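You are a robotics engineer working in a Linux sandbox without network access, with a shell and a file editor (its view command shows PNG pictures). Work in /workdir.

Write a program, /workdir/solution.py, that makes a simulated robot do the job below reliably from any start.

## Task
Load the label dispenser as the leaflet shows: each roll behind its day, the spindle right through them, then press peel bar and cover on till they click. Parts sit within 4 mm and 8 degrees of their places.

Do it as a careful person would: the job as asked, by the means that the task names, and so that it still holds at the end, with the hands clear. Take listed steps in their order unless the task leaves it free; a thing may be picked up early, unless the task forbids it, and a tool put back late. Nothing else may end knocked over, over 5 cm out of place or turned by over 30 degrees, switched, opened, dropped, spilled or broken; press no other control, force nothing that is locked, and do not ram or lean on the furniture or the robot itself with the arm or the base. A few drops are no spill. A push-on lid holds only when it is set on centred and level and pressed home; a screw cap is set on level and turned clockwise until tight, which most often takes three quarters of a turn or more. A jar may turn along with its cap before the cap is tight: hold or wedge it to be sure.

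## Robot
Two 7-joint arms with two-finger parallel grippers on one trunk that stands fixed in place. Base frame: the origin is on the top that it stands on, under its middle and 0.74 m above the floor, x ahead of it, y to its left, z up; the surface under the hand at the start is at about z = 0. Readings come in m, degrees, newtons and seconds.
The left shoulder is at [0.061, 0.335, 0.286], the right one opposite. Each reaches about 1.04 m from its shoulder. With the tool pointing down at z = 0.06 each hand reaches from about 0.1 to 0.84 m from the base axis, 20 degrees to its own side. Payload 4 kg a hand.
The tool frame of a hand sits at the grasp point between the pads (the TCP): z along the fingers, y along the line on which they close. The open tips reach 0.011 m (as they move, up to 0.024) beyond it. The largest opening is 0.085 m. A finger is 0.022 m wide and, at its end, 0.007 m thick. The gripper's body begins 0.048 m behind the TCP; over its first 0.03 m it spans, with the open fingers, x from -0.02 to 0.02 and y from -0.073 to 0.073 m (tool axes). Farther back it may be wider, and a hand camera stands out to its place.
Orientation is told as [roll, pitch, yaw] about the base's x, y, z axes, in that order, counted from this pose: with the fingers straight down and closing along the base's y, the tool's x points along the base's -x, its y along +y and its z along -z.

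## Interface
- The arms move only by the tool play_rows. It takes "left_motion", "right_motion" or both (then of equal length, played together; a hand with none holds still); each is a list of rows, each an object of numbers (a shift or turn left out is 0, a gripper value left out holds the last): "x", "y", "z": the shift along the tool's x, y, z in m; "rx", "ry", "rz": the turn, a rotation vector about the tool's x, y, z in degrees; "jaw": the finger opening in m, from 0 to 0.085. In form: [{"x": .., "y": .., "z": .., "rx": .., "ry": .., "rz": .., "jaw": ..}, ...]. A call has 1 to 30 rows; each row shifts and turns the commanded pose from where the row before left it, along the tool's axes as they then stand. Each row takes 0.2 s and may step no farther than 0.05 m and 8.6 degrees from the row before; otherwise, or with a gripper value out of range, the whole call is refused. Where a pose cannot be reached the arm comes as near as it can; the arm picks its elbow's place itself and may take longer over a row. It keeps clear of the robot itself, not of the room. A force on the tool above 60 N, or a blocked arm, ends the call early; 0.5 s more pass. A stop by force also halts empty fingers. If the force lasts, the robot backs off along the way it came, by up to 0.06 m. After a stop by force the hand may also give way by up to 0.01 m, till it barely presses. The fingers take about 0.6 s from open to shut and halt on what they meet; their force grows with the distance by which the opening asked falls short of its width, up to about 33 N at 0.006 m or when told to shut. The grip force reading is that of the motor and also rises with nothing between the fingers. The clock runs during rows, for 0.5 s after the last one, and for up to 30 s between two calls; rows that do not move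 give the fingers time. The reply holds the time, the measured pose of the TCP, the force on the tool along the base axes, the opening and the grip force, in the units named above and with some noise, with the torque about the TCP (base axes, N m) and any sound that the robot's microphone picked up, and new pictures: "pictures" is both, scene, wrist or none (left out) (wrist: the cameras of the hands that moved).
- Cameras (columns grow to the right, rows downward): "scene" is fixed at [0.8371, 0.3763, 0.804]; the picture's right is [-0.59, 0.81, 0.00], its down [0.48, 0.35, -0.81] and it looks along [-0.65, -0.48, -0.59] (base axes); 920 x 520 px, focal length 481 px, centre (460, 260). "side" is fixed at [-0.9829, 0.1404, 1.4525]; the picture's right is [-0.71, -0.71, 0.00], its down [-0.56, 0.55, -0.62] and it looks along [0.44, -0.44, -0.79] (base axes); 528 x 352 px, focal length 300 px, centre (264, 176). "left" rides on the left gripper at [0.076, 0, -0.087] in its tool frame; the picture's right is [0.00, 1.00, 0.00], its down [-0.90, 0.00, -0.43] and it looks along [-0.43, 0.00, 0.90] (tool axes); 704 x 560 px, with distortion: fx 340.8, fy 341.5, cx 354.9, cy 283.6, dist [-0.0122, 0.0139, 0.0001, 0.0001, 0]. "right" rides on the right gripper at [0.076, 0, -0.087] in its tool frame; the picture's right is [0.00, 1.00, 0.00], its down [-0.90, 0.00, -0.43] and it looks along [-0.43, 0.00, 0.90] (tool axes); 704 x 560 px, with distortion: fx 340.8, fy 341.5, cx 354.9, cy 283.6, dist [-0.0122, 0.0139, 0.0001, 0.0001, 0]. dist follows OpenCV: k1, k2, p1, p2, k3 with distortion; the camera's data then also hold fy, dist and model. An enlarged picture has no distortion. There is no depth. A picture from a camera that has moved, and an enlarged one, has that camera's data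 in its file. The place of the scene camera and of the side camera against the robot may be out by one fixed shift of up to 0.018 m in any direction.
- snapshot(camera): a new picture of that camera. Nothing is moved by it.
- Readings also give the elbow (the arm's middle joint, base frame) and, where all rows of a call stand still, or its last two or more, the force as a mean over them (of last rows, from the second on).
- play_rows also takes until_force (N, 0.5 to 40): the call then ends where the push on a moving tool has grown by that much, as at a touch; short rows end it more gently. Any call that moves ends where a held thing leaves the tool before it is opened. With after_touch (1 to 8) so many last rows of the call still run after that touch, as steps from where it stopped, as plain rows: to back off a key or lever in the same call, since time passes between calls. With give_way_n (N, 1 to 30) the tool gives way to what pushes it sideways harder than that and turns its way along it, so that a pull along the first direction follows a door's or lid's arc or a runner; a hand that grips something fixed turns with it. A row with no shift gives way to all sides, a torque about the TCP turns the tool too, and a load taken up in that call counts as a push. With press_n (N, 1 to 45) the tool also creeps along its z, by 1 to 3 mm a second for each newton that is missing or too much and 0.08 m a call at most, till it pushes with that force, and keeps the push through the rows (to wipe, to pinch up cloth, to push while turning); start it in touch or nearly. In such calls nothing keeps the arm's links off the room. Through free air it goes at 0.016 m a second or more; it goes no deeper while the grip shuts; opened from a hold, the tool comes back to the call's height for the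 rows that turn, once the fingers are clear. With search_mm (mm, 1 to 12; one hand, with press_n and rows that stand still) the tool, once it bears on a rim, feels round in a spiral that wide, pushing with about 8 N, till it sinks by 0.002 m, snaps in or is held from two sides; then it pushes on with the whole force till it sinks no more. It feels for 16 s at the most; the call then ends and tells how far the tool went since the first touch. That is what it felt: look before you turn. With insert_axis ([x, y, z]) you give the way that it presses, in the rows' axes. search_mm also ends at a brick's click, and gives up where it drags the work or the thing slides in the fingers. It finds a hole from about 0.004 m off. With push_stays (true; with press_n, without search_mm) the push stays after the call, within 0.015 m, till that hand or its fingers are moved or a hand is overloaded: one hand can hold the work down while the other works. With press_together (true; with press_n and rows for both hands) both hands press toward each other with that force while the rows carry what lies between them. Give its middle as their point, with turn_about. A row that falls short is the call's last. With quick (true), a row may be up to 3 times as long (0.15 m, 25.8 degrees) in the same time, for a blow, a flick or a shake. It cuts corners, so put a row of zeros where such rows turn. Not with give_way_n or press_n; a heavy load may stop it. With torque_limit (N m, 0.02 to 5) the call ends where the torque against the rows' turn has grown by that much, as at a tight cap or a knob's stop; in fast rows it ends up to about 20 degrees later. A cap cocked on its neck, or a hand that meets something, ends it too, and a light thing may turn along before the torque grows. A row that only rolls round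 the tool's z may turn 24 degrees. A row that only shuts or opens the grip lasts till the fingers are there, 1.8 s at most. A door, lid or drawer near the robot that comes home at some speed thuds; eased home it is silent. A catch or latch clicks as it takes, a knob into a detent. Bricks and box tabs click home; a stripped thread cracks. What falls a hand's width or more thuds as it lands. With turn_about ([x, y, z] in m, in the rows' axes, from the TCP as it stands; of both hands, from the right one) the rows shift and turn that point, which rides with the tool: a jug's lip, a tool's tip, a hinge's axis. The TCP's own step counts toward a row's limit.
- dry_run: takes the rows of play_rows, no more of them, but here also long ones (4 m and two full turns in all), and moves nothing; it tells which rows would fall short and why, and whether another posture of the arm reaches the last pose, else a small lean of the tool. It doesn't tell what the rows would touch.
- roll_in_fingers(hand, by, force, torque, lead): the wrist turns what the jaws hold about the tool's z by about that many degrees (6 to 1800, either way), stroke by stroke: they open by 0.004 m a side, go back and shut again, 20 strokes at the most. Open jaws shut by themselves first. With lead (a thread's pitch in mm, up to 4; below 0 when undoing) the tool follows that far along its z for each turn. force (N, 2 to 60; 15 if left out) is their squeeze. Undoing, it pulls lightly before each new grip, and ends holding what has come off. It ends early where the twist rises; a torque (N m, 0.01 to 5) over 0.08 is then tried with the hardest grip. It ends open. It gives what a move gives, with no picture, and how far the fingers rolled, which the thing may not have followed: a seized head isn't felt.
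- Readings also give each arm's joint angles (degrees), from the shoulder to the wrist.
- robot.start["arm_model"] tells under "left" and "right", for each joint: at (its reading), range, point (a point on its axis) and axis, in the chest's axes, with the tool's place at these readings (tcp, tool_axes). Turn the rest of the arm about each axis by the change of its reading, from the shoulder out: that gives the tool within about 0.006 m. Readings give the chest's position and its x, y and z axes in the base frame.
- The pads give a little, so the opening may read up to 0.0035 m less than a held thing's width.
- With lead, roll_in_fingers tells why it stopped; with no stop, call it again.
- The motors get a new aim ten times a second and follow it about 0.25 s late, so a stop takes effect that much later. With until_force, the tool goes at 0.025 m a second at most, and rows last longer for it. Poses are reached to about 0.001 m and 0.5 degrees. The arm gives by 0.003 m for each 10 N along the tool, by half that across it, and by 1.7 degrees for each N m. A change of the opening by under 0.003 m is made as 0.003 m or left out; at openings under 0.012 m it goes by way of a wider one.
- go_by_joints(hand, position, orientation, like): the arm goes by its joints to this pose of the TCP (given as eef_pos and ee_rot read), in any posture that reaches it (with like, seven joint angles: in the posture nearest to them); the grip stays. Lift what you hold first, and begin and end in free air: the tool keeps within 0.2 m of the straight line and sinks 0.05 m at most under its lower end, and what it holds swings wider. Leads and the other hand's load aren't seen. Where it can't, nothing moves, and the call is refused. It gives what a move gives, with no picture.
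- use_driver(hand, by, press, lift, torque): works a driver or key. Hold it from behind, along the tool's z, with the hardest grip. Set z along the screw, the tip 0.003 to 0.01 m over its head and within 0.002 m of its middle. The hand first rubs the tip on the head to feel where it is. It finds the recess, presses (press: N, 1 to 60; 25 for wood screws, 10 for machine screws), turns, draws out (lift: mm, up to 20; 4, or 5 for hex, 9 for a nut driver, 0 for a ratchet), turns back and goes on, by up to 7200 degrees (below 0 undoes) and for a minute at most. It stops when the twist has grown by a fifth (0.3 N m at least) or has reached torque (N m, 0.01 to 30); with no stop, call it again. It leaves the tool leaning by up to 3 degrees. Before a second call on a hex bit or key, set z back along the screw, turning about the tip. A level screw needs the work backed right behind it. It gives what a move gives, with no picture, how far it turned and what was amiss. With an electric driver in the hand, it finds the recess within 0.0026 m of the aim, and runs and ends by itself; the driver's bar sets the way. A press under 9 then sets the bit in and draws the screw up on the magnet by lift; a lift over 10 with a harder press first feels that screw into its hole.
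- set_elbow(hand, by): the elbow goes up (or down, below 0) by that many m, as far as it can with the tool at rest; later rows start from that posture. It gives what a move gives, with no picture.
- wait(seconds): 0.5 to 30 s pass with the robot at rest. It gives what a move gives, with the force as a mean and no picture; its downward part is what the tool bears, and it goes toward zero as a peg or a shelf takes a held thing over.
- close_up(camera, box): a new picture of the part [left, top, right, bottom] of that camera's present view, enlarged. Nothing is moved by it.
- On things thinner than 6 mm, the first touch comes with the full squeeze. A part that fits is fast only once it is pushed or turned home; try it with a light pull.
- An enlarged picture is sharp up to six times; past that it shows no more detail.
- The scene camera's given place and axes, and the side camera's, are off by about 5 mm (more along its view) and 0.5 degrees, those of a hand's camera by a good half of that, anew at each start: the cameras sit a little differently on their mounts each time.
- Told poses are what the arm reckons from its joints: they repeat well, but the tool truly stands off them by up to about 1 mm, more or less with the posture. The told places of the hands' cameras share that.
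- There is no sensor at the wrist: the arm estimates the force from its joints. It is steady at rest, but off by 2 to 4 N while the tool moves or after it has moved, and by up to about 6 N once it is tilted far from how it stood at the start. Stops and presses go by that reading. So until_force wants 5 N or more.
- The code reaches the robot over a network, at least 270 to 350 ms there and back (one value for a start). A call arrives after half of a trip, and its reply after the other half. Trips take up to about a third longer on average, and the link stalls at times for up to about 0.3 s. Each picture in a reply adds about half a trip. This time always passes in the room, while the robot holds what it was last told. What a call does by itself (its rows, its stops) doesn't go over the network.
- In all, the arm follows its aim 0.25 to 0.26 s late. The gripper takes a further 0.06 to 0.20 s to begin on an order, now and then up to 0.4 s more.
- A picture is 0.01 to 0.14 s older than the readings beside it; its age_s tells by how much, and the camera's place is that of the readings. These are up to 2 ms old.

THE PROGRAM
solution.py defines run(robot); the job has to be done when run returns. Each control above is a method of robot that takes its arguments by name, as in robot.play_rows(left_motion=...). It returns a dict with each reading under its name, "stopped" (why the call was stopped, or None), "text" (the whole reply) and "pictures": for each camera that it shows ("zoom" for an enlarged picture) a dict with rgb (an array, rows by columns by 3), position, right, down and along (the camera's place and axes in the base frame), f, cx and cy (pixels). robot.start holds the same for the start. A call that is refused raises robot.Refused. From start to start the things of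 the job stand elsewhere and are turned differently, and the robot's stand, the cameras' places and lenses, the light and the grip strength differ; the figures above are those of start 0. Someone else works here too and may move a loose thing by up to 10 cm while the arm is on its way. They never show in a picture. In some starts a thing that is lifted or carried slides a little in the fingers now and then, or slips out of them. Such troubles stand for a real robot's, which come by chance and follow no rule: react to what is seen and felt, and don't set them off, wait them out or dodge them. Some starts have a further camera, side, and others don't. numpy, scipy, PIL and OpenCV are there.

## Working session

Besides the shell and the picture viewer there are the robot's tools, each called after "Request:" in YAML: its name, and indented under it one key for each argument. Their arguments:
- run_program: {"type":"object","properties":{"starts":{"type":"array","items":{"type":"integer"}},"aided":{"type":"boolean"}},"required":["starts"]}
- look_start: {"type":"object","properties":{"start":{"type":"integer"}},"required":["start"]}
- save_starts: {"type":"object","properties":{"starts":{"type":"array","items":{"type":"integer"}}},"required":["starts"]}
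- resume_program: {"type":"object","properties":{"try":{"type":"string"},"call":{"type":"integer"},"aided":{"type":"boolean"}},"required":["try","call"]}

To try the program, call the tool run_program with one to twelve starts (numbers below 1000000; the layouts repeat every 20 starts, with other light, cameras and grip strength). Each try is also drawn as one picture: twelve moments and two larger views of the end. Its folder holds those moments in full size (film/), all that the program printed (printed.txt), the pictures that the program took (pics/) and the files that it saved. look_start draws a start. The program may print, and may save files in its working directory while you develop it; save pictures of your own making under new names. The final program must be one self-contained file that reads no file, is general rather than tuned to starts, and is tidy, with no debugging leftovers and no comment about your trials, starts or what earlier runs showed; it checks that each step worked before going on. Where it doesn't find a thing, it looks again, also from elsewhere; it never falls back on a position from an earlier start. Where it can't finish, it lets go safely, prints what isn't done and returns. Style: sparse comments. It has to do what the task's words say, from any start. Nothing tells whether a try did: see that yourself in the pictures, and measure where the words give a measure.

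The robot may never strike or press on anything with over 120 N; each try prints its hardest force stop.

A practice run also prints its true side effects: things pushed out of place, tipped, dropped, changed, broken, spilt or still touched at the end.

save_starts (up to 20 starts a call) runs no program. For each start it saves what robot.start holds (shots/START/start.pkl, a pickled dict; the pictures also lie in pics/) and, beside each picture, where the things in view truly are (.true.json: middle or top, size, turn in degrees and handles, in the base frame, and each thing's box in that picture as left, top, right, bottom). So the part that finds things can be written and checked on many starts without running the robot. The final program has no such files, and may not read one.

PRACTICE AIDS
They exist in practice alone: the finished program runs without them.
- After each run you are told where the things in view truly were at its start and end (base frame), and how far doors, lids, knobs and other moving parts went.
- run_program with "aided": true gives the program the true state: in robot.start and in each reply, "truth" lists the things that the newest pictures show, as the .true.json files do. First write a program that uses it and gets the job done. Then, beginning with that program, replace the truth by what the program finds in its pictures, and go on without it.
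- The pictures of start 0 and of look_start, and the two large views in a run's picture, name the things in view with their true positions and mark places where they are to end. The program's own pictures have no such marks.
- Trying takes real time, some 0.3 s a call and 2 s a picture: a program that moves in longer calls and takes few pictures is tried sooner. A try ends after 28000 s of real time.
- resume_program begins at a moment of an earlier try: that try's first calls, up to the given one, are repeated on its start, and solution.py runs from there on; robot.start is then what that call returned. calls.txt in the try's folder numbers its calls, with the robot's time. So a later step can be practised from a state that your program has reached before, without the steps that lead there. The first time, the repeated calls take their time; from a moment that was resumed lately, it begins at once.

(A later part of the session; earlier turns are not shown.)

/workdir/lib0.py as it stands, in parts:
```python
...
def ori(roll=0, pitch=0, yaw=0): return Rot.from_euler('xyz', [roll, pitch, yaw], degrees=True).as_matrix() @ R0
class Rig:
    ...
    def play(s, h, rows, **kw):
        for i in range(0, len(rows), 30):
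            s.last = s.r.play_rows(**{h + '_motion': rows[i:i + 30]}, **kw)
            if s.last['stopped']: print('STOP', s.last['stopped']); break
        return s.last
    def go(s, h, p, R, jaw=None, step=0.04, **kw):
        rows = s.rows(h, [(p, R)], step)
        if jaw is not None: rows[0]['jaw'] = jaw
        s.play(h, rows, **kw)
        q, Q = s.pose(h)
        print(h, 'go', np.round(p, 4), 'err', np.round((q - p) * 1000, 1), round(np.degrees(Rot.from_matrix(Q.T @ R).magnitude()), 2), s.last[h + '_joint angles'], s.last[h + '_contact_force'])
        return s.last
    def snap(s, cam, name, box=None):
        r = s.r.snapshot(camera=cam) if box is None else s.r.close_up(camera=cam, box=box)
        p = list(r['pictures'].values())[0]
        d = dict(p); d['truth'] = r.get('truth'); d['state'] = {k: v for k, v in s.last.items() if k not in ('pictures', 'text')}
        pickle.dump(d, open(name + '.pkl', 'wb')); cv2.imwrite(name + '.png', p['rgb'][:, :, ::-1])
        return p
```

View /workdir/tmp/a.png

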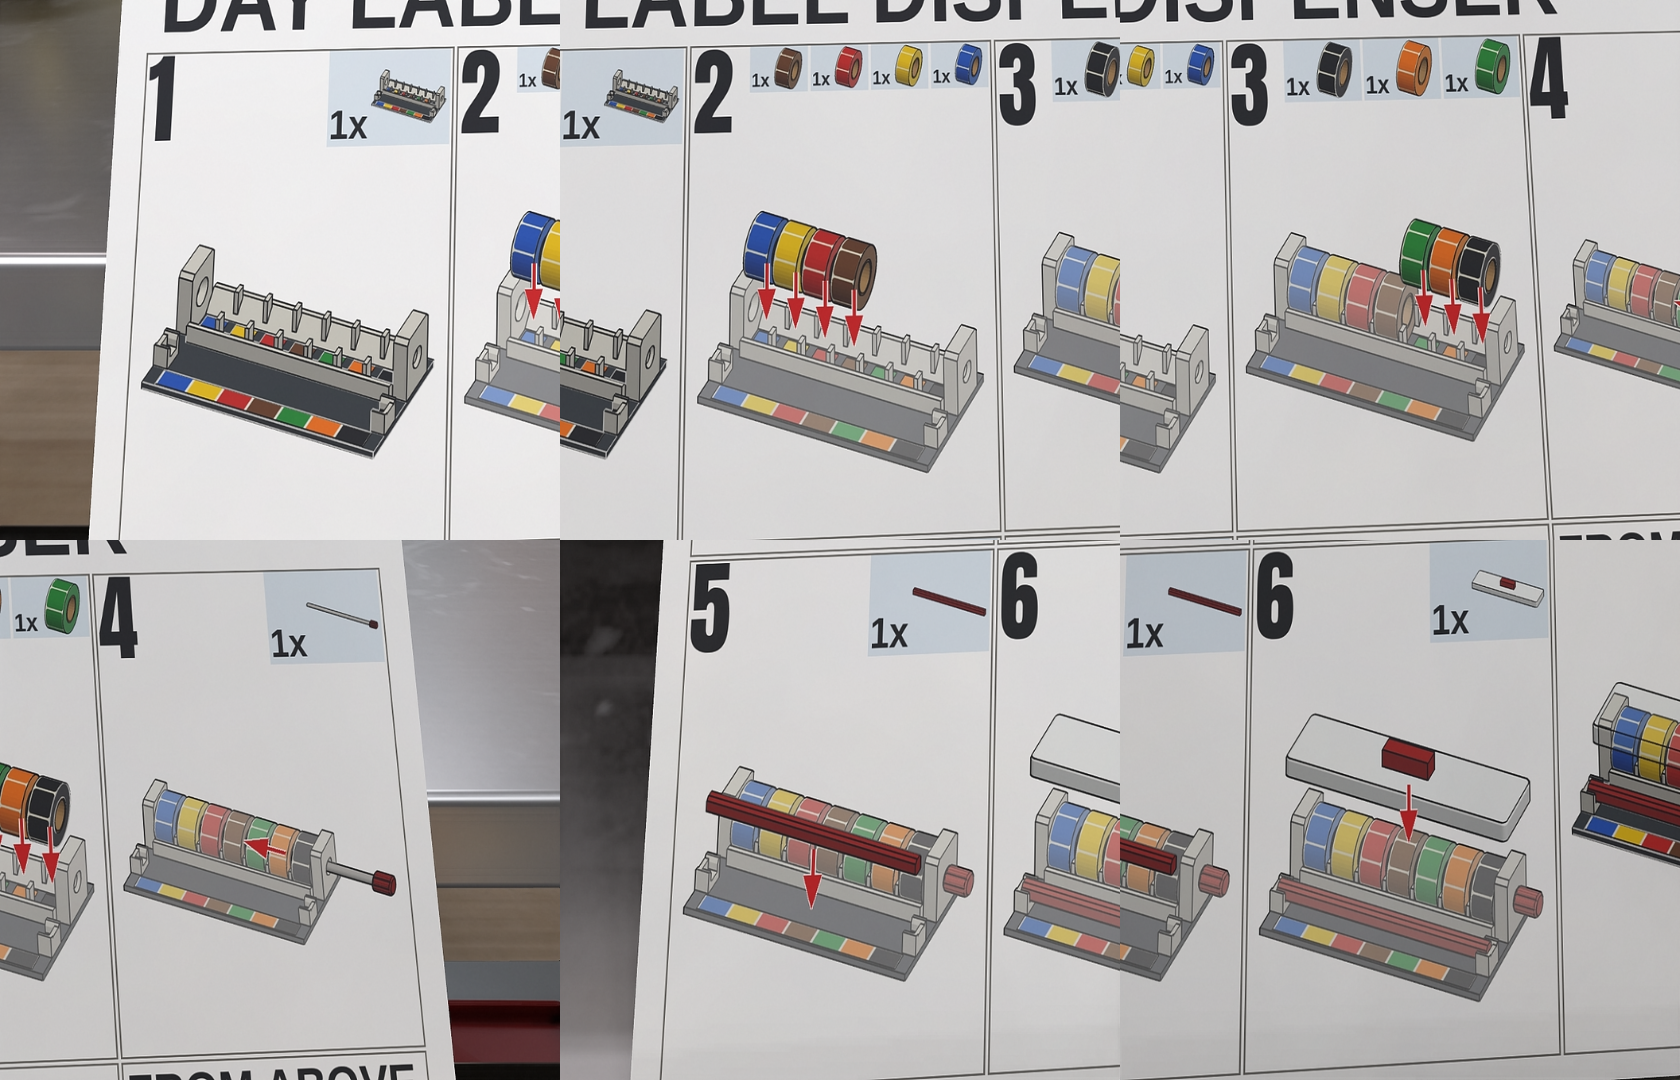

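View /workdir/tmp/b.png

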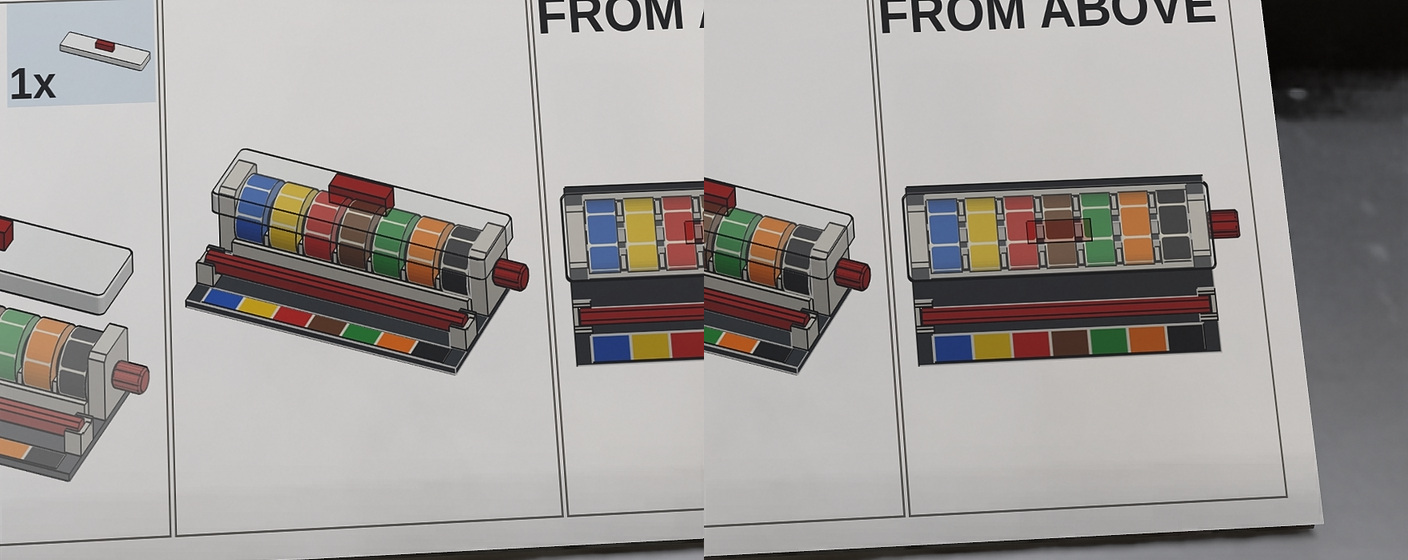

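View /workdir/tmp/c.png

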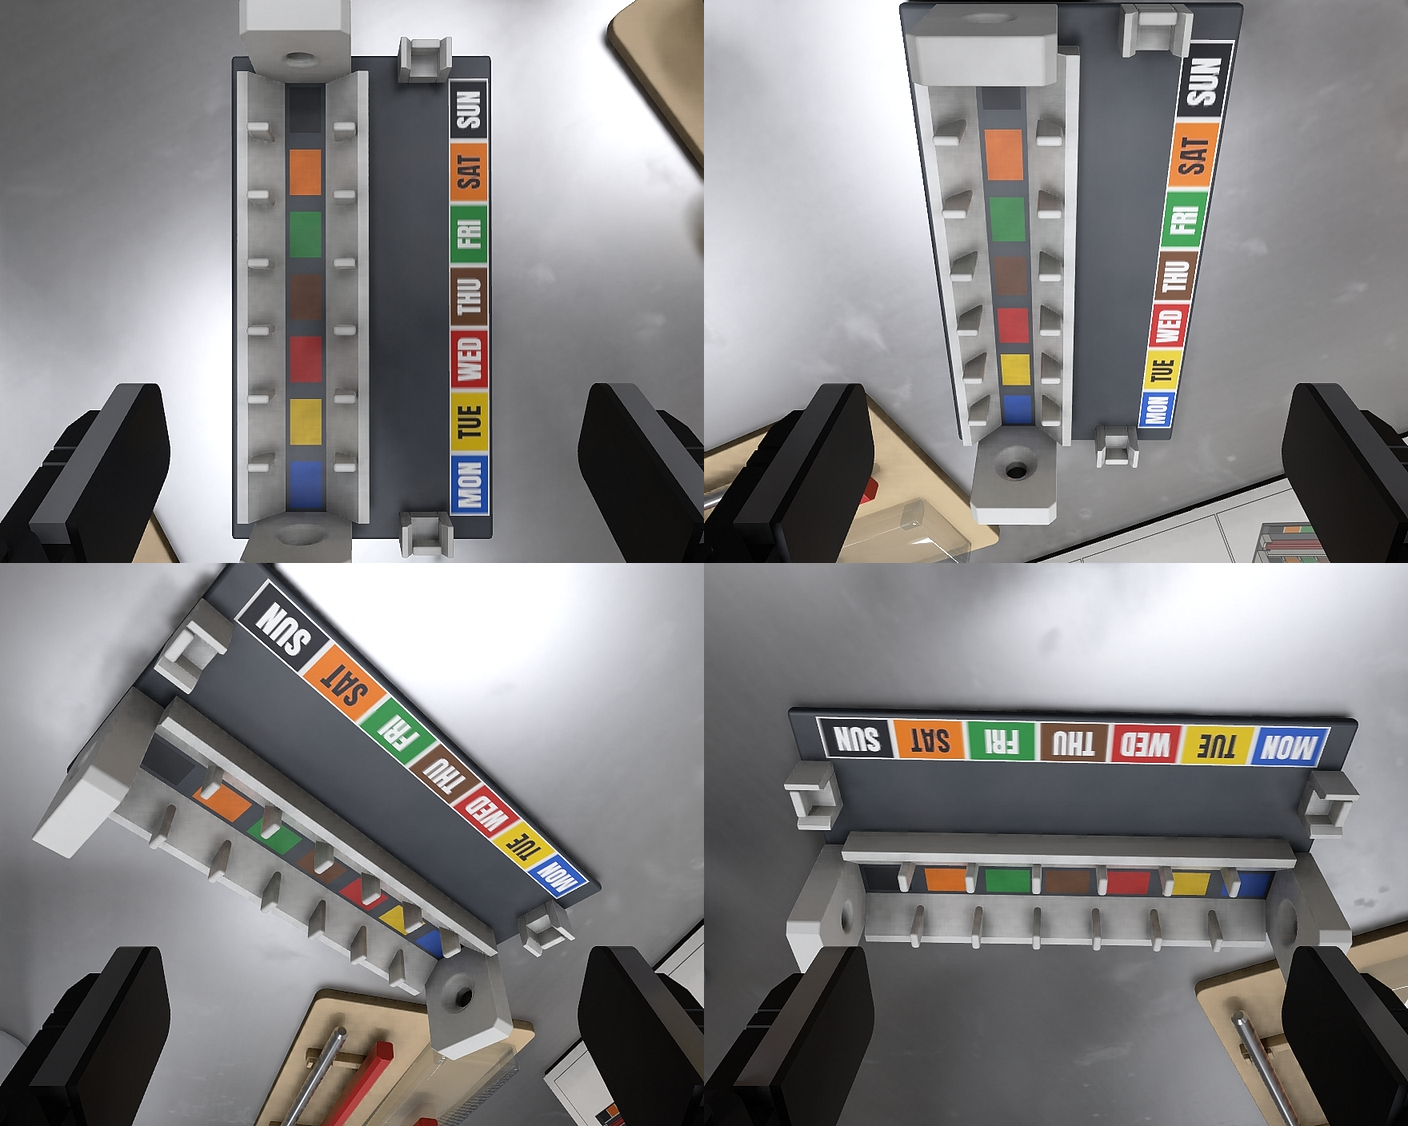

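View /workdir/tmp/d.png

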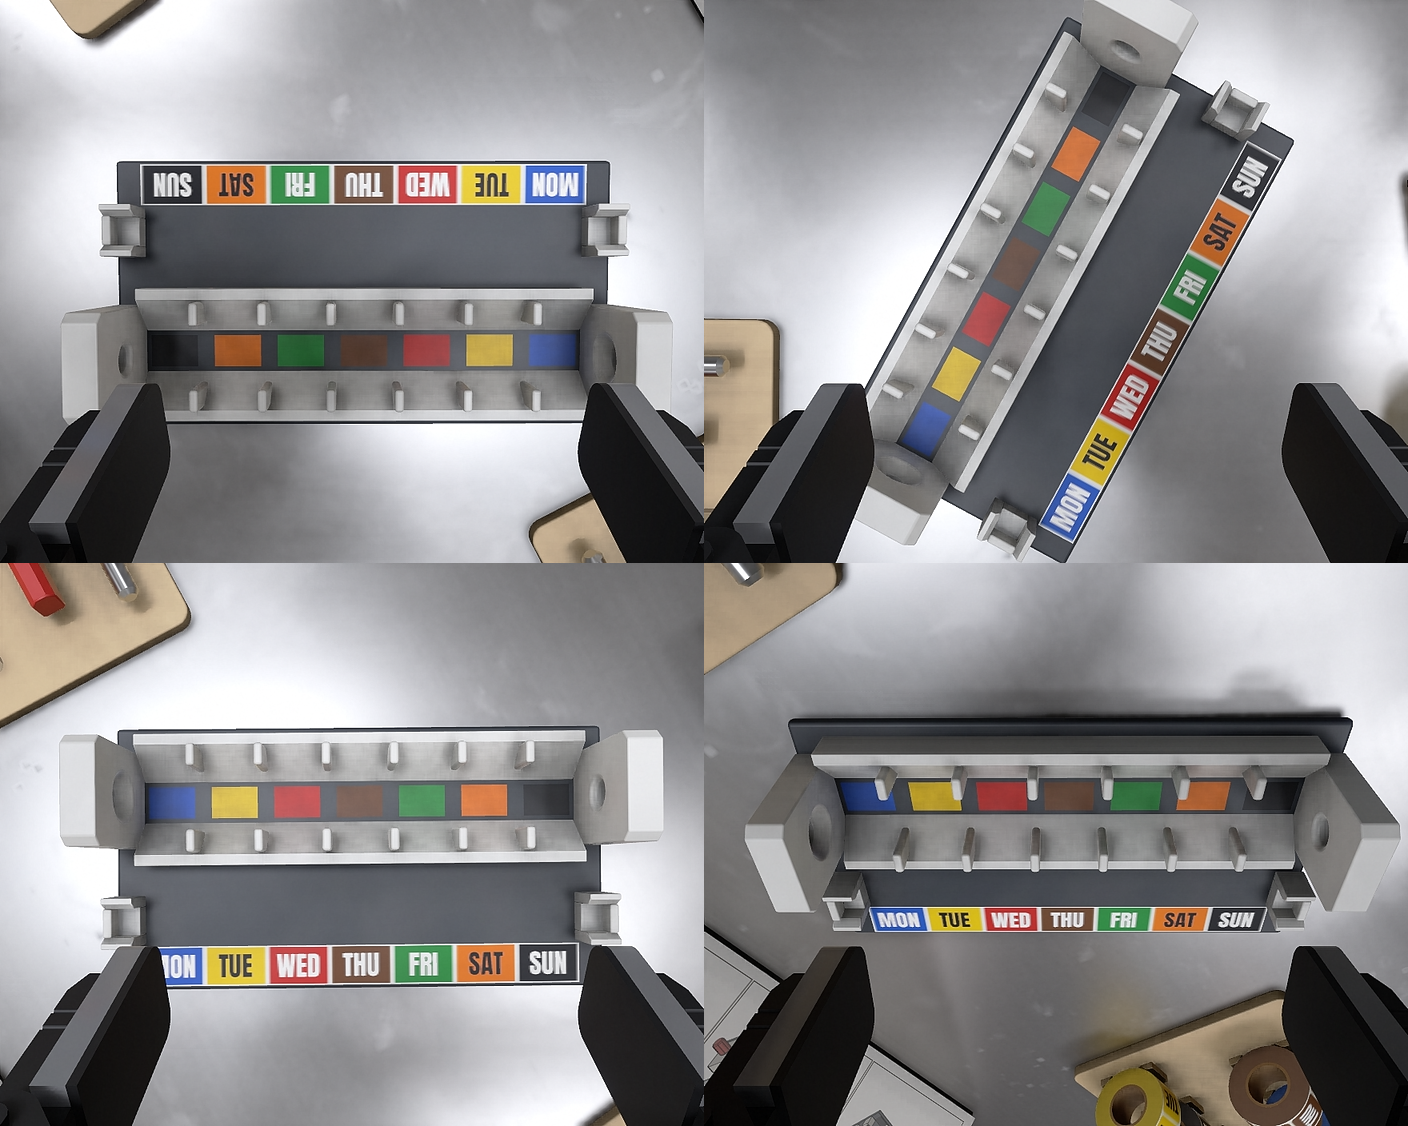

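```bash
cd /workdir; python3 -c "
import json,pickle,glob
import numpy as np, cv2
for s in range(20):
    th={}
    for f in glob.glob(f'shots/{s}/pics/*.true.json'):
        for t in json.load(open(f))['things']: th[t['name']]=t
    st=pickle.load(open(f'shots/{s}/start.pkl','rb'))
    b=th['roll board']; a=np.radians(b['yaw']); R=np.array([[np.cos(a),np.sin(a)],[-np.sin(a),np.cos(a)]])
    print(s,' '.join('%s%s%d/%d'%(n[:2],np.round(1000*R@(np.array(t['centre'][:2])-b['centre'][:2])).astype(int),t['yaw']-b['yaw'],t['tilt']) for n,t in sorted(th.items()) if 'label roll' in n))
    p=st['pictures']['left'];q=st['pictures']['right']
    print('    ',p['f'],p['fy'],p['cx'],p['cy'],p['dist'][:2],p['rgb'].shape,q['f'],st['left_joint angles'],st['right_joint angles'], np.round(p['position']-st['left_eef_pos'],4),p['along'])
"
cat lib0.py > solution.py; cat >> solution.py <<'EOF'
CAM = np.array([0.076, 0, -0.087])
def view(g, h, target, dist, tilt, yaw):
    R = ori(0, 25.5 - tilt, yaw)
    along = R @ np.array([-0.431, 0, 0.902])
    c = np.array(target) - along * dist
    return g.go(h, c - R @ CAM, R)
def run(robot):
    g = Rig(robot)
    k = 0
    for D, dist, tilt, yaw in [([0.37,-0.32,0.02], 0.27, 0, 0), ([0.37,-0.32,0.02], 0.27, 40, 0), ([0.37,-0.25,0.02], 0.22, 50, 60), ([0.37,-0.32,0.02], 0.27, 0, 90), ([0.37,-0.40,0.02], 0.22, 50, 90), ([0.37,-0.32,0.02], 0.27, 0, 180)]:
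        view(g, 'right', D, dist, tilt, yaw)
        k += 1
        g.snap('right', 'pz%d' % k, [155, 90, 555, 410])
    g.go('right', [0.40, -0.40, 0.3], ori(0,0,90))
    k = 0
    for D, dist, tilt, yaw in [([0.286,0.248,0.03], 0.25, 0, 7), ([0.286,0.248,0.03], 0.22, 50, 60), ([0.286,0.248,0.03], 0.25, 0, 97), ([0.286,0.248,0.03], 0.2, 55, 97)]:
        view(g, 'left', D, dist, tilt, yaw)
        k += 1
        g.snap('left', 'rz%d' % k, [175, 110, 535, 398])
    # take the dispenser by the trough
    a = np.radians(151); ex = np.array([np.cos(a), np.sin(a), 0]); ey = np.array([-np.sin(a), np.cos(a), 0])
    c = np.array([0.28, -0.039, 0]) + 0.0275 * ey
    g.go('left', c + [0, 0, 0.15], ori(0, 0, 151))
    g.go('left', c + [0, 0, 0.06], ori(0, 0, 151), jaw=0.08)
    g.snap('left', 'g0')
    g.go('left', c + [0, 0, 0.032], ori(0, 0, 151), until_force=8)
    print(g.last['text'])
    g.play('left', [dict(jaw=0.0)])
    print(g.last['text'])
    g.snap('left', 'g1')
    g.go('left', c + [0, 0, 0.045], ori(0, 0, 151), step=0.004)
    g.last = robot.wait(seconds=1)
    print(g.last['text'])
    g.snap('left', 'g2')
    g.go('left', np.array([0.28, -0.02, 0.045]), ori(0, 0, 210))
    g.go('left', np.array([0.30, -0.02, 0.045]), ori(0, 0, 270))
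    g.snap('left', 'g3')
    g.go('left', np.array([0.30, -0.02, 0.032]), ori(0, 0, 270), step=0.004)
    g.play('left', [dict(jaw=0.08)])
    g.go('left', np.array([0.30, -0.02, 0.2]), ori(0, 0, 270))
    g.snap('left', 'g4')
EOF
```

```text
0 fr[-28  44]90/90 mo[  0 -42]90/90 sa[-56 -43]90/90 su[28 43]90/90 th[ 56 -43]90/90 tu[84 43]90/90 we[-83  43]90/90
     340.8 341.5 354.9 283.6 [-0.0122  0.0139] (560, 704, 3) 340.8 [5.5, 18.6, -30.0, 83.6, 9.3, 80.4, 144.2] [-36.4, 31.8, -67.3, 83.6, 29.3, 83.8, 149.1] [-0.0755 -0.0004  0.0868] [ 4.311e-01 -3.000e-04 -9.023e-01]
1 fr[-29  43]90/90 mo[ -1 -43]90/90 sa[-57 -43]90/90 su[28 43]90/90 th[ 56 -43]90/90 tu[84 43]90/90 we[-85  43]90/90
     340.8 341.5 354.9 283.6 [-0.0122  0.0139] (560, 704, 3) 340.8 [123.9, -29.7, 76.3, 96.0, 28.9, 91.5, 131.1] [-6.3, 19.0, -42.6, 88.3, 13.0, 77.7, 142.5] [-0.0756  0.      0.0868] [ 0.432   0.0016 -0.9018]
2 fr[-28  43]90/90 mo[  0 -44]90/90 sa[-55 -44]90/90 su[28 43]90/90 th[ 56 -43]90/90 tu[84 43]90/90 we[-84  42]90/90
     340.8 341.5 354.9 283.6 [-0.0122  0.0139] (560, 704, 3) 340.8 [27.5, 14.6, 63.6, 90.4, -13.1, 83.2, -143.0] [48.2, 25.1, -0.2, 83.9, 0.1, 70.9, 131.6] [-0.0761  0.0009  0.0868] [ 0.4309 -0.0012 -0.9024]
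3 fr[-28  44]90/90 mo[  0 -43]90/90 sa[-56 -43]90/90 su[28 44]90/90 th[ 56 -42]90/90 tu[84 43]90/90 we[-83  44]90/90
     340.8 341.5 354.9 283.6 [-0.0122  0.0139] (560, 704, 3) 340.8 [-37.8, 32.9, -60.1, 80.9, 28.4, 82.3, 158.0] [56.4, 25.1, 36.9, 83.7, -15.4, 76.3, 161.5] [-0.0767  0.0007  0.0866] [ 0.4297  0.0018 -0.903 ]
4 fr[-28  43]90/90 mo[  1 -43]90/90 sa[-56 -43]90/90 su[29 43]90/90 th[ 57 -43]90/90 tu[85 43]90/90 we[-84  43]90/90
     340.8 341.5 354.9 283.6 [-0.0122  0.0139] (560, 704, 3) 340.8 [-17.3, 21.7, 23.7, 87.4, -9.0, 72.8, -137.8] [48.5, 23.4, -0.4, 73.6, 0.1, 83.0, 131.1] [-0.0769  0.0005  0.0871] [ 4.298e-01 -1.000e-04 -9.029e-01]
5 fr[-28  43]90/90 mo[  0 -43]90/90 sa[-56 -43]90/90 su[28 42]90/90 th[ 56 -44]90/90 tu[84 42]90/90 we[-83  43]90/90
     340.8 341.5 354.9 283.6 [-0.0122  0.0139] (560, 704, 3) 340.8 [-52.6, 36.1, -91.5, 92.7, 36.4, 88.6, 140.0] [-0.6, 23.3, -38.5, 93.8, 15.2, 68.2, 138.8] [-0.0763 -0.0009  0.0865] [ 0.434   0.002  -0.9009]
6 fr[-29  43]90/90 mo[  0 -43]90/90 sa[-55 -43]90/90 su[27 43]90/90 th[ 56 -42]90/90 tu[84 43]90/90 we[-84  43]90/90
     340.8 341.5 354.9 283.6 [-0.0122  0.0139] (560, 704, 3) 340.8 [38.3, 25.9, 65.4, 87.6, -23.7, 81.7, -151.7] [20.4, 27.1, -21.1, 83.1, 9.9, 71.6, 137.5] [-0.0761  0.0006  0.0871] [ 0.4315 -0.0012 -0.9021]
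7 fr[-28  44]90/90 mo[  1 -43]90/90 sa[-55 -43]90/90 su[28 43]90/90 th[ 56 -42]90/90 tu[84 43]90/90 we[-84  43]90/90
     340.8 341.5 354.9 283.6 [-0.0122  0.0139] (560, 704, 3) 340.8 [-45.1, 32.0, -78.4, 93.2, 31.8, 81.1, 143.2] [-1.9, 21.4, -37.5, 95.3, 13.9, 68.1, 141.2] [-0.0758  0.0006  0.0869] [ 4.325e-01 -7.000e-04 -9.017e-01]
8 fr[-28  43]90/90 mo[ -1 -43]90/90 sa[-57 -43]90/90 su[28 43]90/90 th[ 56 -43]90/90 tu[84 43]90/90 we[-84  43]90/90
     340.8 341.5 354.9 283.6 [-0.0122  0.0139] (560, 704, 3) 340.8 [27.6, 12.4, -14.3, 87.2, 3.1, 80.8, 138.0] [-27.4, 31.5, -66.7, 81.7, 28.8, 85.2, 141.6] [-0.0766  0.0007  0.087 ] [ 0.431   0.0021 -0.9023]
9 fr[-27  43]90/90 mo[  0 -43]90/90 sa[-56 -43]90/90 su[28 43]90/90 th[ 56 -43]90/90 tu[85 42]90/90 we[-83  43]90/90
     340.8 341.5 354.9 283.6 [-0.0122  0.0139] (560, 704, 3) 340.8 [-33.6, 26.5, -63.5, 86.9, 23.8, 81.4, 148.8] [16.4, 22.5, -22.4, 80.2, 8.5, 78.8, 141.2] [-0.0757 -0.0003  0.0872] [ 4.313e-01  6.000e-04 -9.022e-01]
10 fr[-28  43]90/90 mo[  0 -43]90/90 sa[-56 -43]90/90 su[27 43]90/90 th[ 56 -42]90/90 tu[83 43]90/90 we[-85  43]90/90
     340.8 341.5 354.9 283.6 [-0.0122  0.0139] (560, 704, 3) 340.8 [-24.2, 23.2, -51.1, 82.8, 18.0, 82.5, 153.1] [25.1, 10.5, -15.3, 86.1, 2.8, 83.6, 139.5] [-0.0759  0.0005  0.0869] [ 4.305e-01  2.000e-04 -9.026e-01]
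11 fr[-27  42]90/90 mo[  0 -43]90/90 sa[-56 -43]90/90 su[29 43]90/90 th[ 56 -43]90/90 tu[85 44]90/90 we[-83  42]90/90
     340.8 341.5 354.9 283.6 [-0.0122  0.0139] (560, 704, 3) 340.8 [-34.2, 32.3, -68.4, 91.9, 30.7, 77.0, 141.7] [15.4, 22.2, -23.4, 80.1, 8.7, 79.4, 141.2] [-0.0757  0.0006  0.0868] [ 4.301e-01  5.000e-04 -9.028e-01]
12 fr[-28  43]90/90 mo[  0 -43]90/90 sa[-56 -43]90/90 su[28 43]90/90 th[ 56 -43]90/90 tu[84 43]90/90 we[-84  43]90/90
     340.8 341.5 354.9 283.6 [-0.0122  0.0139] (560, 704, 3) 340.8 [-1.3, 26.9, 38.5, 83.3, -16.9, 75.7, -139.1] [42.8, 18.9, -2.4, 83.0, 0.8, 78.1, 134.7] [-0.077   0.0006  0.087 ] [ 0.4315  0.0011 -0.9021]
13 fr[-28  44]90/90 mo[  1 -42]90/90 sa[-55 -43]90/90 su[28 44]90/90 th[ 57 -42]90/90 tu[85 44]90/90 we[-84  43]90/90
     340.8 341.5 354.9 283.6 [-0.0122  0.0139] (560, 704, 3) 340.8 [-18.5, 24.5, 28.5, 76.1, -11.5, 82.3, -133.7] [47.0, 21.9, 0.4, 81.8, -0.1, 76.3, 133.5] [-0.0766 -0.0009  0.0865] [ 4.292e-01  2.000e-04 -9.032e-01]
14 fr[-28  43]90/90 mo[  0 -43]90/90 sa[-56 -43]90/90 su[28 43]90/90 th[ 56 -43]90/90 tu[84 43]90/90 we[-84  43]90/90
     340.8 341.5 354.9 283.6 [-0.0122  0.0139] (560, 704, 3) 340.8 [-51.2, 33.7, -79.7, 102.0, 34.6, 74.3, 142.9] [4.4, 22.7, -36.5, 83.6, 13.6, 78.1, 138.4] [-0.0773 -0.0004  0.0867] [ 0.4328 -0.0013 -0.9015]
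15 fr[-28  43]90/90 mo[  0 -43]90/90 sa[-56 -43]90/90 su[28 44]90/90 th[ 56 -43]90/90 tu[84 44]90/90 we[-84  43]90/90
     340.8 341.5 354.9 283.6 [-0.0122  0.0139] (560, 704, 3) 340.8 [-39.1, 29.6, -70.2, 92.0, 28.4, 78.6, 145.4] [5.6, 22.4, -34.8, 83.2, 12.8, 78.4, 139.0] [-0.0758  0.0003  0.0866] [ 4.312e-01  7.000e-04 -9.023e-01]
16 fr[-28  43]90/90 mo[  0 -43]90/90 sa[-56 -43]90/90 su[29 43]90/90 th[ 57 -43]90/90 tu[85 43]90/90 we[-84  43]90/90
     340.8 341.5 354.9 283.6 [-0.0122  0.0139] (560, 704, 3) 340.8 [3.0, 25.9, -38.4, 90.9, 16.9, 69.1, 135.2] [117.2, -32.3, 71.7, 103.9, 30.5, 87.8, 130.1] [-0.0754 -0.0002  0.0868] [ 4.311e-01  8.000e-04 -9.023e-01]
17 fr[-27  43]90/90 mo[  0 -43]90/90 sa[-56 -42]90/90 su[28 43]90/90 th[ 56 -43]90/90 tu[84 43]90/90 we[-83  44]90/90
     340.8 341.5 354.9 283.6 [-0.0122  0.0139] (560, 704, 3) 340.8 [125.3, -32.8, 74.1, 97.1, 31.5, 92.5, 127.5] [-1.9, 18.7, -38.9, 83.2, 11.6, 82.2, 142.9] [-0.0768  0.0001  0.0868] [ 0.4309  0.0012 -0.9025]
18 fr[-28  43]90/90 mo[  0 -43]90/90 sa[-56 -42]90/90 su[28 44]90/90 th[ 56 -43]90/90 tu[84 44]90/90 we[-84  43]90/90
     340.8 341.5 354.9 283.6 [-0.0122  0.0139] (560, 704, 3) 340.8 [121.7, -34.9, 72.6, 104.1, 33.1, 88.1, 126.2] [10.5, 35.9, -31.6, 67.6, 18.3, 81.1, 140.1] [-0.0761 -0.0008  0.087 ] [ 4.294e-01 -9.000e-04 -9.031e-01]
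19 fr[-28  43]90/90 mo[  1 -43]90/90 sa[-56 -43]90/90 su[29 43]90/90 th[ 57 -43]90/90 tu[84 43]90/90 we[-84  43]90/90
     340.8 341.5 354.9 283.6 [-0.0122  0.0139] (560, 704, 3) 340.8 [-6.6, 13.4, -34.6, 91.7, 7.7, 77.4, 151.0] [-9.9, 19.8, -45.8, 92.8, 14.6, 73.6, 141.7] [-0.0757 -0.0001  0.0871] [ 4.297e-01  9.000e-04 -9.030e-01]
```

Request:
run_program:
  starts: [0]
  aided: true

```text
start 0: the program ran to its end; ended at 51 s after 37 calls; force stops 0; side effects: none; picture: runs/004_start0/film.png
truly, at the start (base frame, m): label dispenser middle [0.28, -0.039, 0.032], turned 151.0 degrees; monday label roll middle [0.244, 0.243, 0.034], turned 7.0 degrees; tuesday label roll middle [0.339, 0.17, 0.034], turned 7.0 degrees; wednesday label roll middle [0.319, 0.336, 0.034], turned 7.0 degrees; thursday label roll middle [0.25, 0.187, 0.034], turned 7.0 degrees; friday label roll middle [0.326, 0.281, 0.034], turned 7.0 degrees; saturday label roll middle [0.237, 0.298, 0.034], turned 7.0 degrees; sunday label roll middle [0.332, 0.225, 0.034], turned 7.0 degrees; roll spindle middle [0.312, -0.321, 0.021], turned 179.0 degrees; peel bar middle [0.347, -0.32, 0.023], turned -91.0 degrees; dispenser cover middle [0.414, -0.321, 0.025], turned -91.0 degrees; parts rest middle [0.372, -0.32, 0.01], turned -91.0 degrees; label dispenser leaflet middle [0.581, -0.036, 0.133], turned -87.0 degrees; roll board middle [0.286, 0.248, 0.007], turned -83.0 degrees
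truly, at the end (base frame, m): label dispenser middle [0.274, -0.022, 0.032], turned -89.0 degrees; monday label roll middle [0.244, 0.243, 0.034], turned 7.0 degrees; tuesday label roll middle [0.339, 0.17, 0.034], turned 7.0 degrees; wednesday label roll middle [0.319, 0.336, 0.034], turned 7.0 degrees; thursday label roll middle [0.25, 0.187, 0.034], turned 7.0 degrees; friday label roll middle [0.326, 0.281, 0.034], turned 7.0 degrees; saturday label roll middle [0.237, 0.298, 0.034], turned 7.0 degrees; sunday label roll middle [0.332, 0.225, 0.034], turned 7.0 degrees; roll spindle middle [0.312, -0.321, 0.021], turned 179.0 degrees; peel bar middle [0.347, -0.32, 0.023], turned -91.0 degrees; dispenser cover middle [0.414, -0.321, 0.025], turned -91.0 degrees; parts rest middle [0.372, -0.32, 0.01], turned -91.0 degrees; label dispenser leaflet middle [0.581, -0.036, 0.133], turned -87.0 degrees; roll board middle [0.286, 0.248, 0.007], turned -83.0 degrees; green t-shirt middle [0.392, -0.727, 0.044], its own corners (two of the hem, then the upper outer ends) [[0.297, -0.737, 0.005], [0.402, -0.708, 0.002], [0.312, -0.857, 0.012], [0.322, -0.667, 0.001]], the middle of its top edge [0.503, -0.76, 0.005], 12% lying open
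, -117.3, 123.3, 64.6, 117.2, 175.3]
right_elbow: [0.3903, -0.5751, 0.3758]
left joints allow a turn about the tool's z of: [270.0, -200.0]
chest position: [0.0001, 0.0, 0.2858]
chest axes: [[1.0, 0.0, 0.0], [0.0, 1.0, 0.0], [0.0, 0.0, 1.0]]
t: 35.8
left_eef_pos: [0.2676, -0.062, 0.0326]
left_ee_rot: [-0.1, 0.1, 151.1]
left_contact_force: [1.5, 2.7, 0.5]
left_mean force: [1.17, 2.46, 1.81]
left_torque: [-0.08, 0.53, 0.32]
left_gripper_width: 0.0599
left_finger_force: 32.6
left_joint angles: [79.7, 42.4, 26.3, 107.5, -29.5, 36.9, -6.4]
left_elbow: [0.117, 0.05, 0.5951]
right_eef_pos: [0.3666, -0.3375, 0.1618]
right_ee_rot: [-1.0, 11.7, 90.3]
right_contact_force: [1.4, -0.1, -1.4]
right_mean force: [1.08, -0.19, -0.97]
right_torque: [0.03, 0.15, 0.05]
right_gripper_width: 0.0851
right_finger_force: 0.1
right_joint angles: [-34.5, 78.4, -117.3, 123.3, 64.6, 117.2, 175.3]
right_elbow: [0.3903, -0.5751, 0.3758]
left joints allow a turn about the tool's z of: [270.0, -200.0]
chest position: [0.0001, 0.0, 0.2858]
chest axes: [[1.0, 0.0, -0.0001], [0.0, 1.0, -0.0001], [0.0001, 0.0001, 1.0]]
left go [ 0.2667 -0.0631  0.045 ] err [-0.2 -0.7  0.8] 0.32 [80.1, 40.8, 26.9, 107.1, -28.7, 38.7, -7.1] [0.8, -1.6, -11.8]
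t: 39.6
left_eef_pos: [0.2657, -0.064, 0.045]
left_ee_rot: [0.2, 0.0, 151.0]
left_contact_force: [0.1, 1.0, -13.9]
left_mean force: [0.13, 0.92, -13.81]
left_torque: [-0.23, 0.2, 0.14]
left_gripper_width: 0.0599
left_finger_force: 33.4
left_joint angles: [80.1, 41.0, 26.9, 107.0, -28.7, 38.7, -7.1]
left_elbow: [0.114, 0.057, 0.6022]
right_eef_pos: [0.3666, -0.3375, 0.1617]
right_ee_rot: [-1.0, 11.7, 90.3]
right_contact_force: [1.1, -0.1, -1.0]
right_mean force: [1.09, -0.19, -0.97]
right_torque: [0.04, 0.12, 0.05]
right_gripper_width: 0.0851
right_finger_force: 0.1
right_joint angles: [-34.5, 78.4, -117.3, 123.3, 64.6, 117.2, 175.3]
right_elbow: [0.3903, -0.5751, 0.3758]
chest position: [0.0001, 0.0, 0.2858]
chest axes: [[1.0, 0.0, -0.0001], [0.0, 1.0, 0.0], [0.0001, 0.0, 1.0]]
left go [ 0.28  -0.02   0.045] err [ 0.   0.3 -0.2] 0.81 [86.0, 42.4, 41.9, 113.0, -42.4, 41.5, -47.3] [-0.2, -1.0, -14.3]
left go [ 0.3   -0.02   0.045] err [ 0.1 -0.2 -0.6] 0.22 [91.2, 49.0, 55.9, 111.7, -54.1, 50.4, -95.9] [-0.7, -0.3, -15.1]
left go [ 0.3   -0.02   0.032] err [0.7 0.2 0.8] 0.61 [90.1, 50.3, 54.5, 111.7, -55.6, 49.5, -95.3] [-0.7, -1.3, -12.3]
left go [ 0.3  -0.02  0.2 ] err [-0.7  0.5  0.1] 0.44 [100.2, 35.5, 70.6, 101.8, -36.1, 69.1, -108.8] [-0.4, -0.6, -1.1]
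```

```bash
cd /workdir; grep " go " runs/004_start0/printed.txt | head -16; python3 -c "
import cv2,numpy as np
r='runs/004_start0/'
a=[cv2.imread(r+f'pz{k}.png')[:560] for k in range(1,7)]
cv2.imwrite('tmp/a.png',np.vstack([np.hstack(a[:2]),np.hstack([a[2],a[4]])]))
a=[cv2.imread(r+f'rz{k}.png')[:560] for k in range(1,5)]
cv2.imwrite('tmp/b.png',np.vstack([np.hstack(a[:2]),np.hstack(a[2:])]))
a=[cv2.imread(r+f'g{k}.png')[:560] for k in (0,2)]
cv2.imwrite('tmp/c.png',np.hstack(a))
"
```

```text
right go [ 0.401  -0.32    0.1787] err [-0.4 -0.1 -0.2] 0.3 [-32.6, 46.1, -59.2, 93.2, 27.6, 87.0, 146.1] [0.4, -0.2, -1.3]
right go [ 0.2917 -0.32    0.1614] err [0.9 0.  0.6] 0.57 [-86.6, 22.5, -107.3, 144.9, 46.4, 36.8, 123.9] [0.1, -0.4, -1.0]
right go [ 0.3383 -0.3049  0.1136] err [-44.8 -14.6  48.6] 60.24 [-85.2, 23.7, -107.0, 144.7, 47.6, 37.8, 122.6] [-0.7, -0.1, 0.5]
right go [ 0.37   -0.289   0.1787] err [ 0.1  0.5 -0.1] 0.14 [-20.1, 60.4, -94.6, 115.3, 59.4, 106.8, 175.7] [0.6, -0.1, -0.8]
right go [ 0.37   -0.4633  0.1136] err [ -2.5 125.2  46.4] 36.0 [-34.7, 79.0, -117.0, 122.6, 64.7, 117.3, 175.3] [-0.2, 0.0, -0.7]
right go [ 0.339  -0.32    0.1787] err [ 27.9 -17.4 -18.6] 90.18 [-34.1, 78.6, -116.8, 123.0, 64.8, 117.3, 175.3] [0.8, -0.7, -0.8]
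right go [ 0.4 -0.4  0.3] err [ -33.5   62.5 -138.6] 11.76 [-34.5, 78.4, -117.3, 123.3, 64.6, 117.1, 175.2] [0.9, -0.2, -1.0]
left go [0.3167 0.2518 0.1687] err [-0.8  0.2 -0.5] 0.21 [-10.7, 26.8, -26.7, 110.4, 2.1, 69.1, 156.1] [0.0, 0.5, -0.3]
left go [0.2543 0.1931 0.1236] err [ 0.7 -0.7  0.5] 0.41 [67.4, 18.9, 6.9, 133.4, 27.0, 44.5, 37.0] [0.2, -0.7, 1.5]
left go [0.2822 0.2787 0.1687] err [ 0.1  0.4 -0.4] 0.15 [0.9, 5.3, 24.9, 140.0, -36.2, 49.3, 134.6] [-0.4, -0.7, -0.3]
left go [0.2927 0.1935 0.1063] err [-0.3  0.1 -0.1] 0.2 [68.0, 33.1, 26.6, 118.2, 5.8, 54.7, 36.3] [0.5, -0.5, 0.7]
left go [ 0.2667 -0.0631  0.15  ] err [ 0.6 -0.3 -0.1] 0.22 [85.3, 30.9, 34.0, 101.2, -20.4, 54.3, -14.0] [0.6, -0.6, -0.1]
left go [ 0.2667 -0.0631  0.06  ] err [-0.3  0.2  0. ] 0.3 [80.2, 39.2, 27.2, 106.7, -26.9, 40.5, -8.3] [0.2, 0.2, 1.4]
left go [ 0.2667 -0.0631  0.032 ] err [0.2 0.5 0.7] 0.24 [79.9, 42.4, 26.3, 107.5, -29.5, 36.9, -6.4] [0.3, -0.1, 0.7]
left go [ 0.2667 -0.0631  0.045 ] err [-0.2 -0.7  0.8] 0.32 [80.1, 40.8, 26.9, 107.1, -28.7, 38.7, -7.1] [0.8, -1.6, -11.8]
left go [ 0.28  -0.02   0.045] err [ 0.   0.3 -0.2] 0.81 [86.0, 42.4, 41.9, 113.0, -42.4, 41.5, -47.3] [-0.2, -1.0, -14.3]
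```

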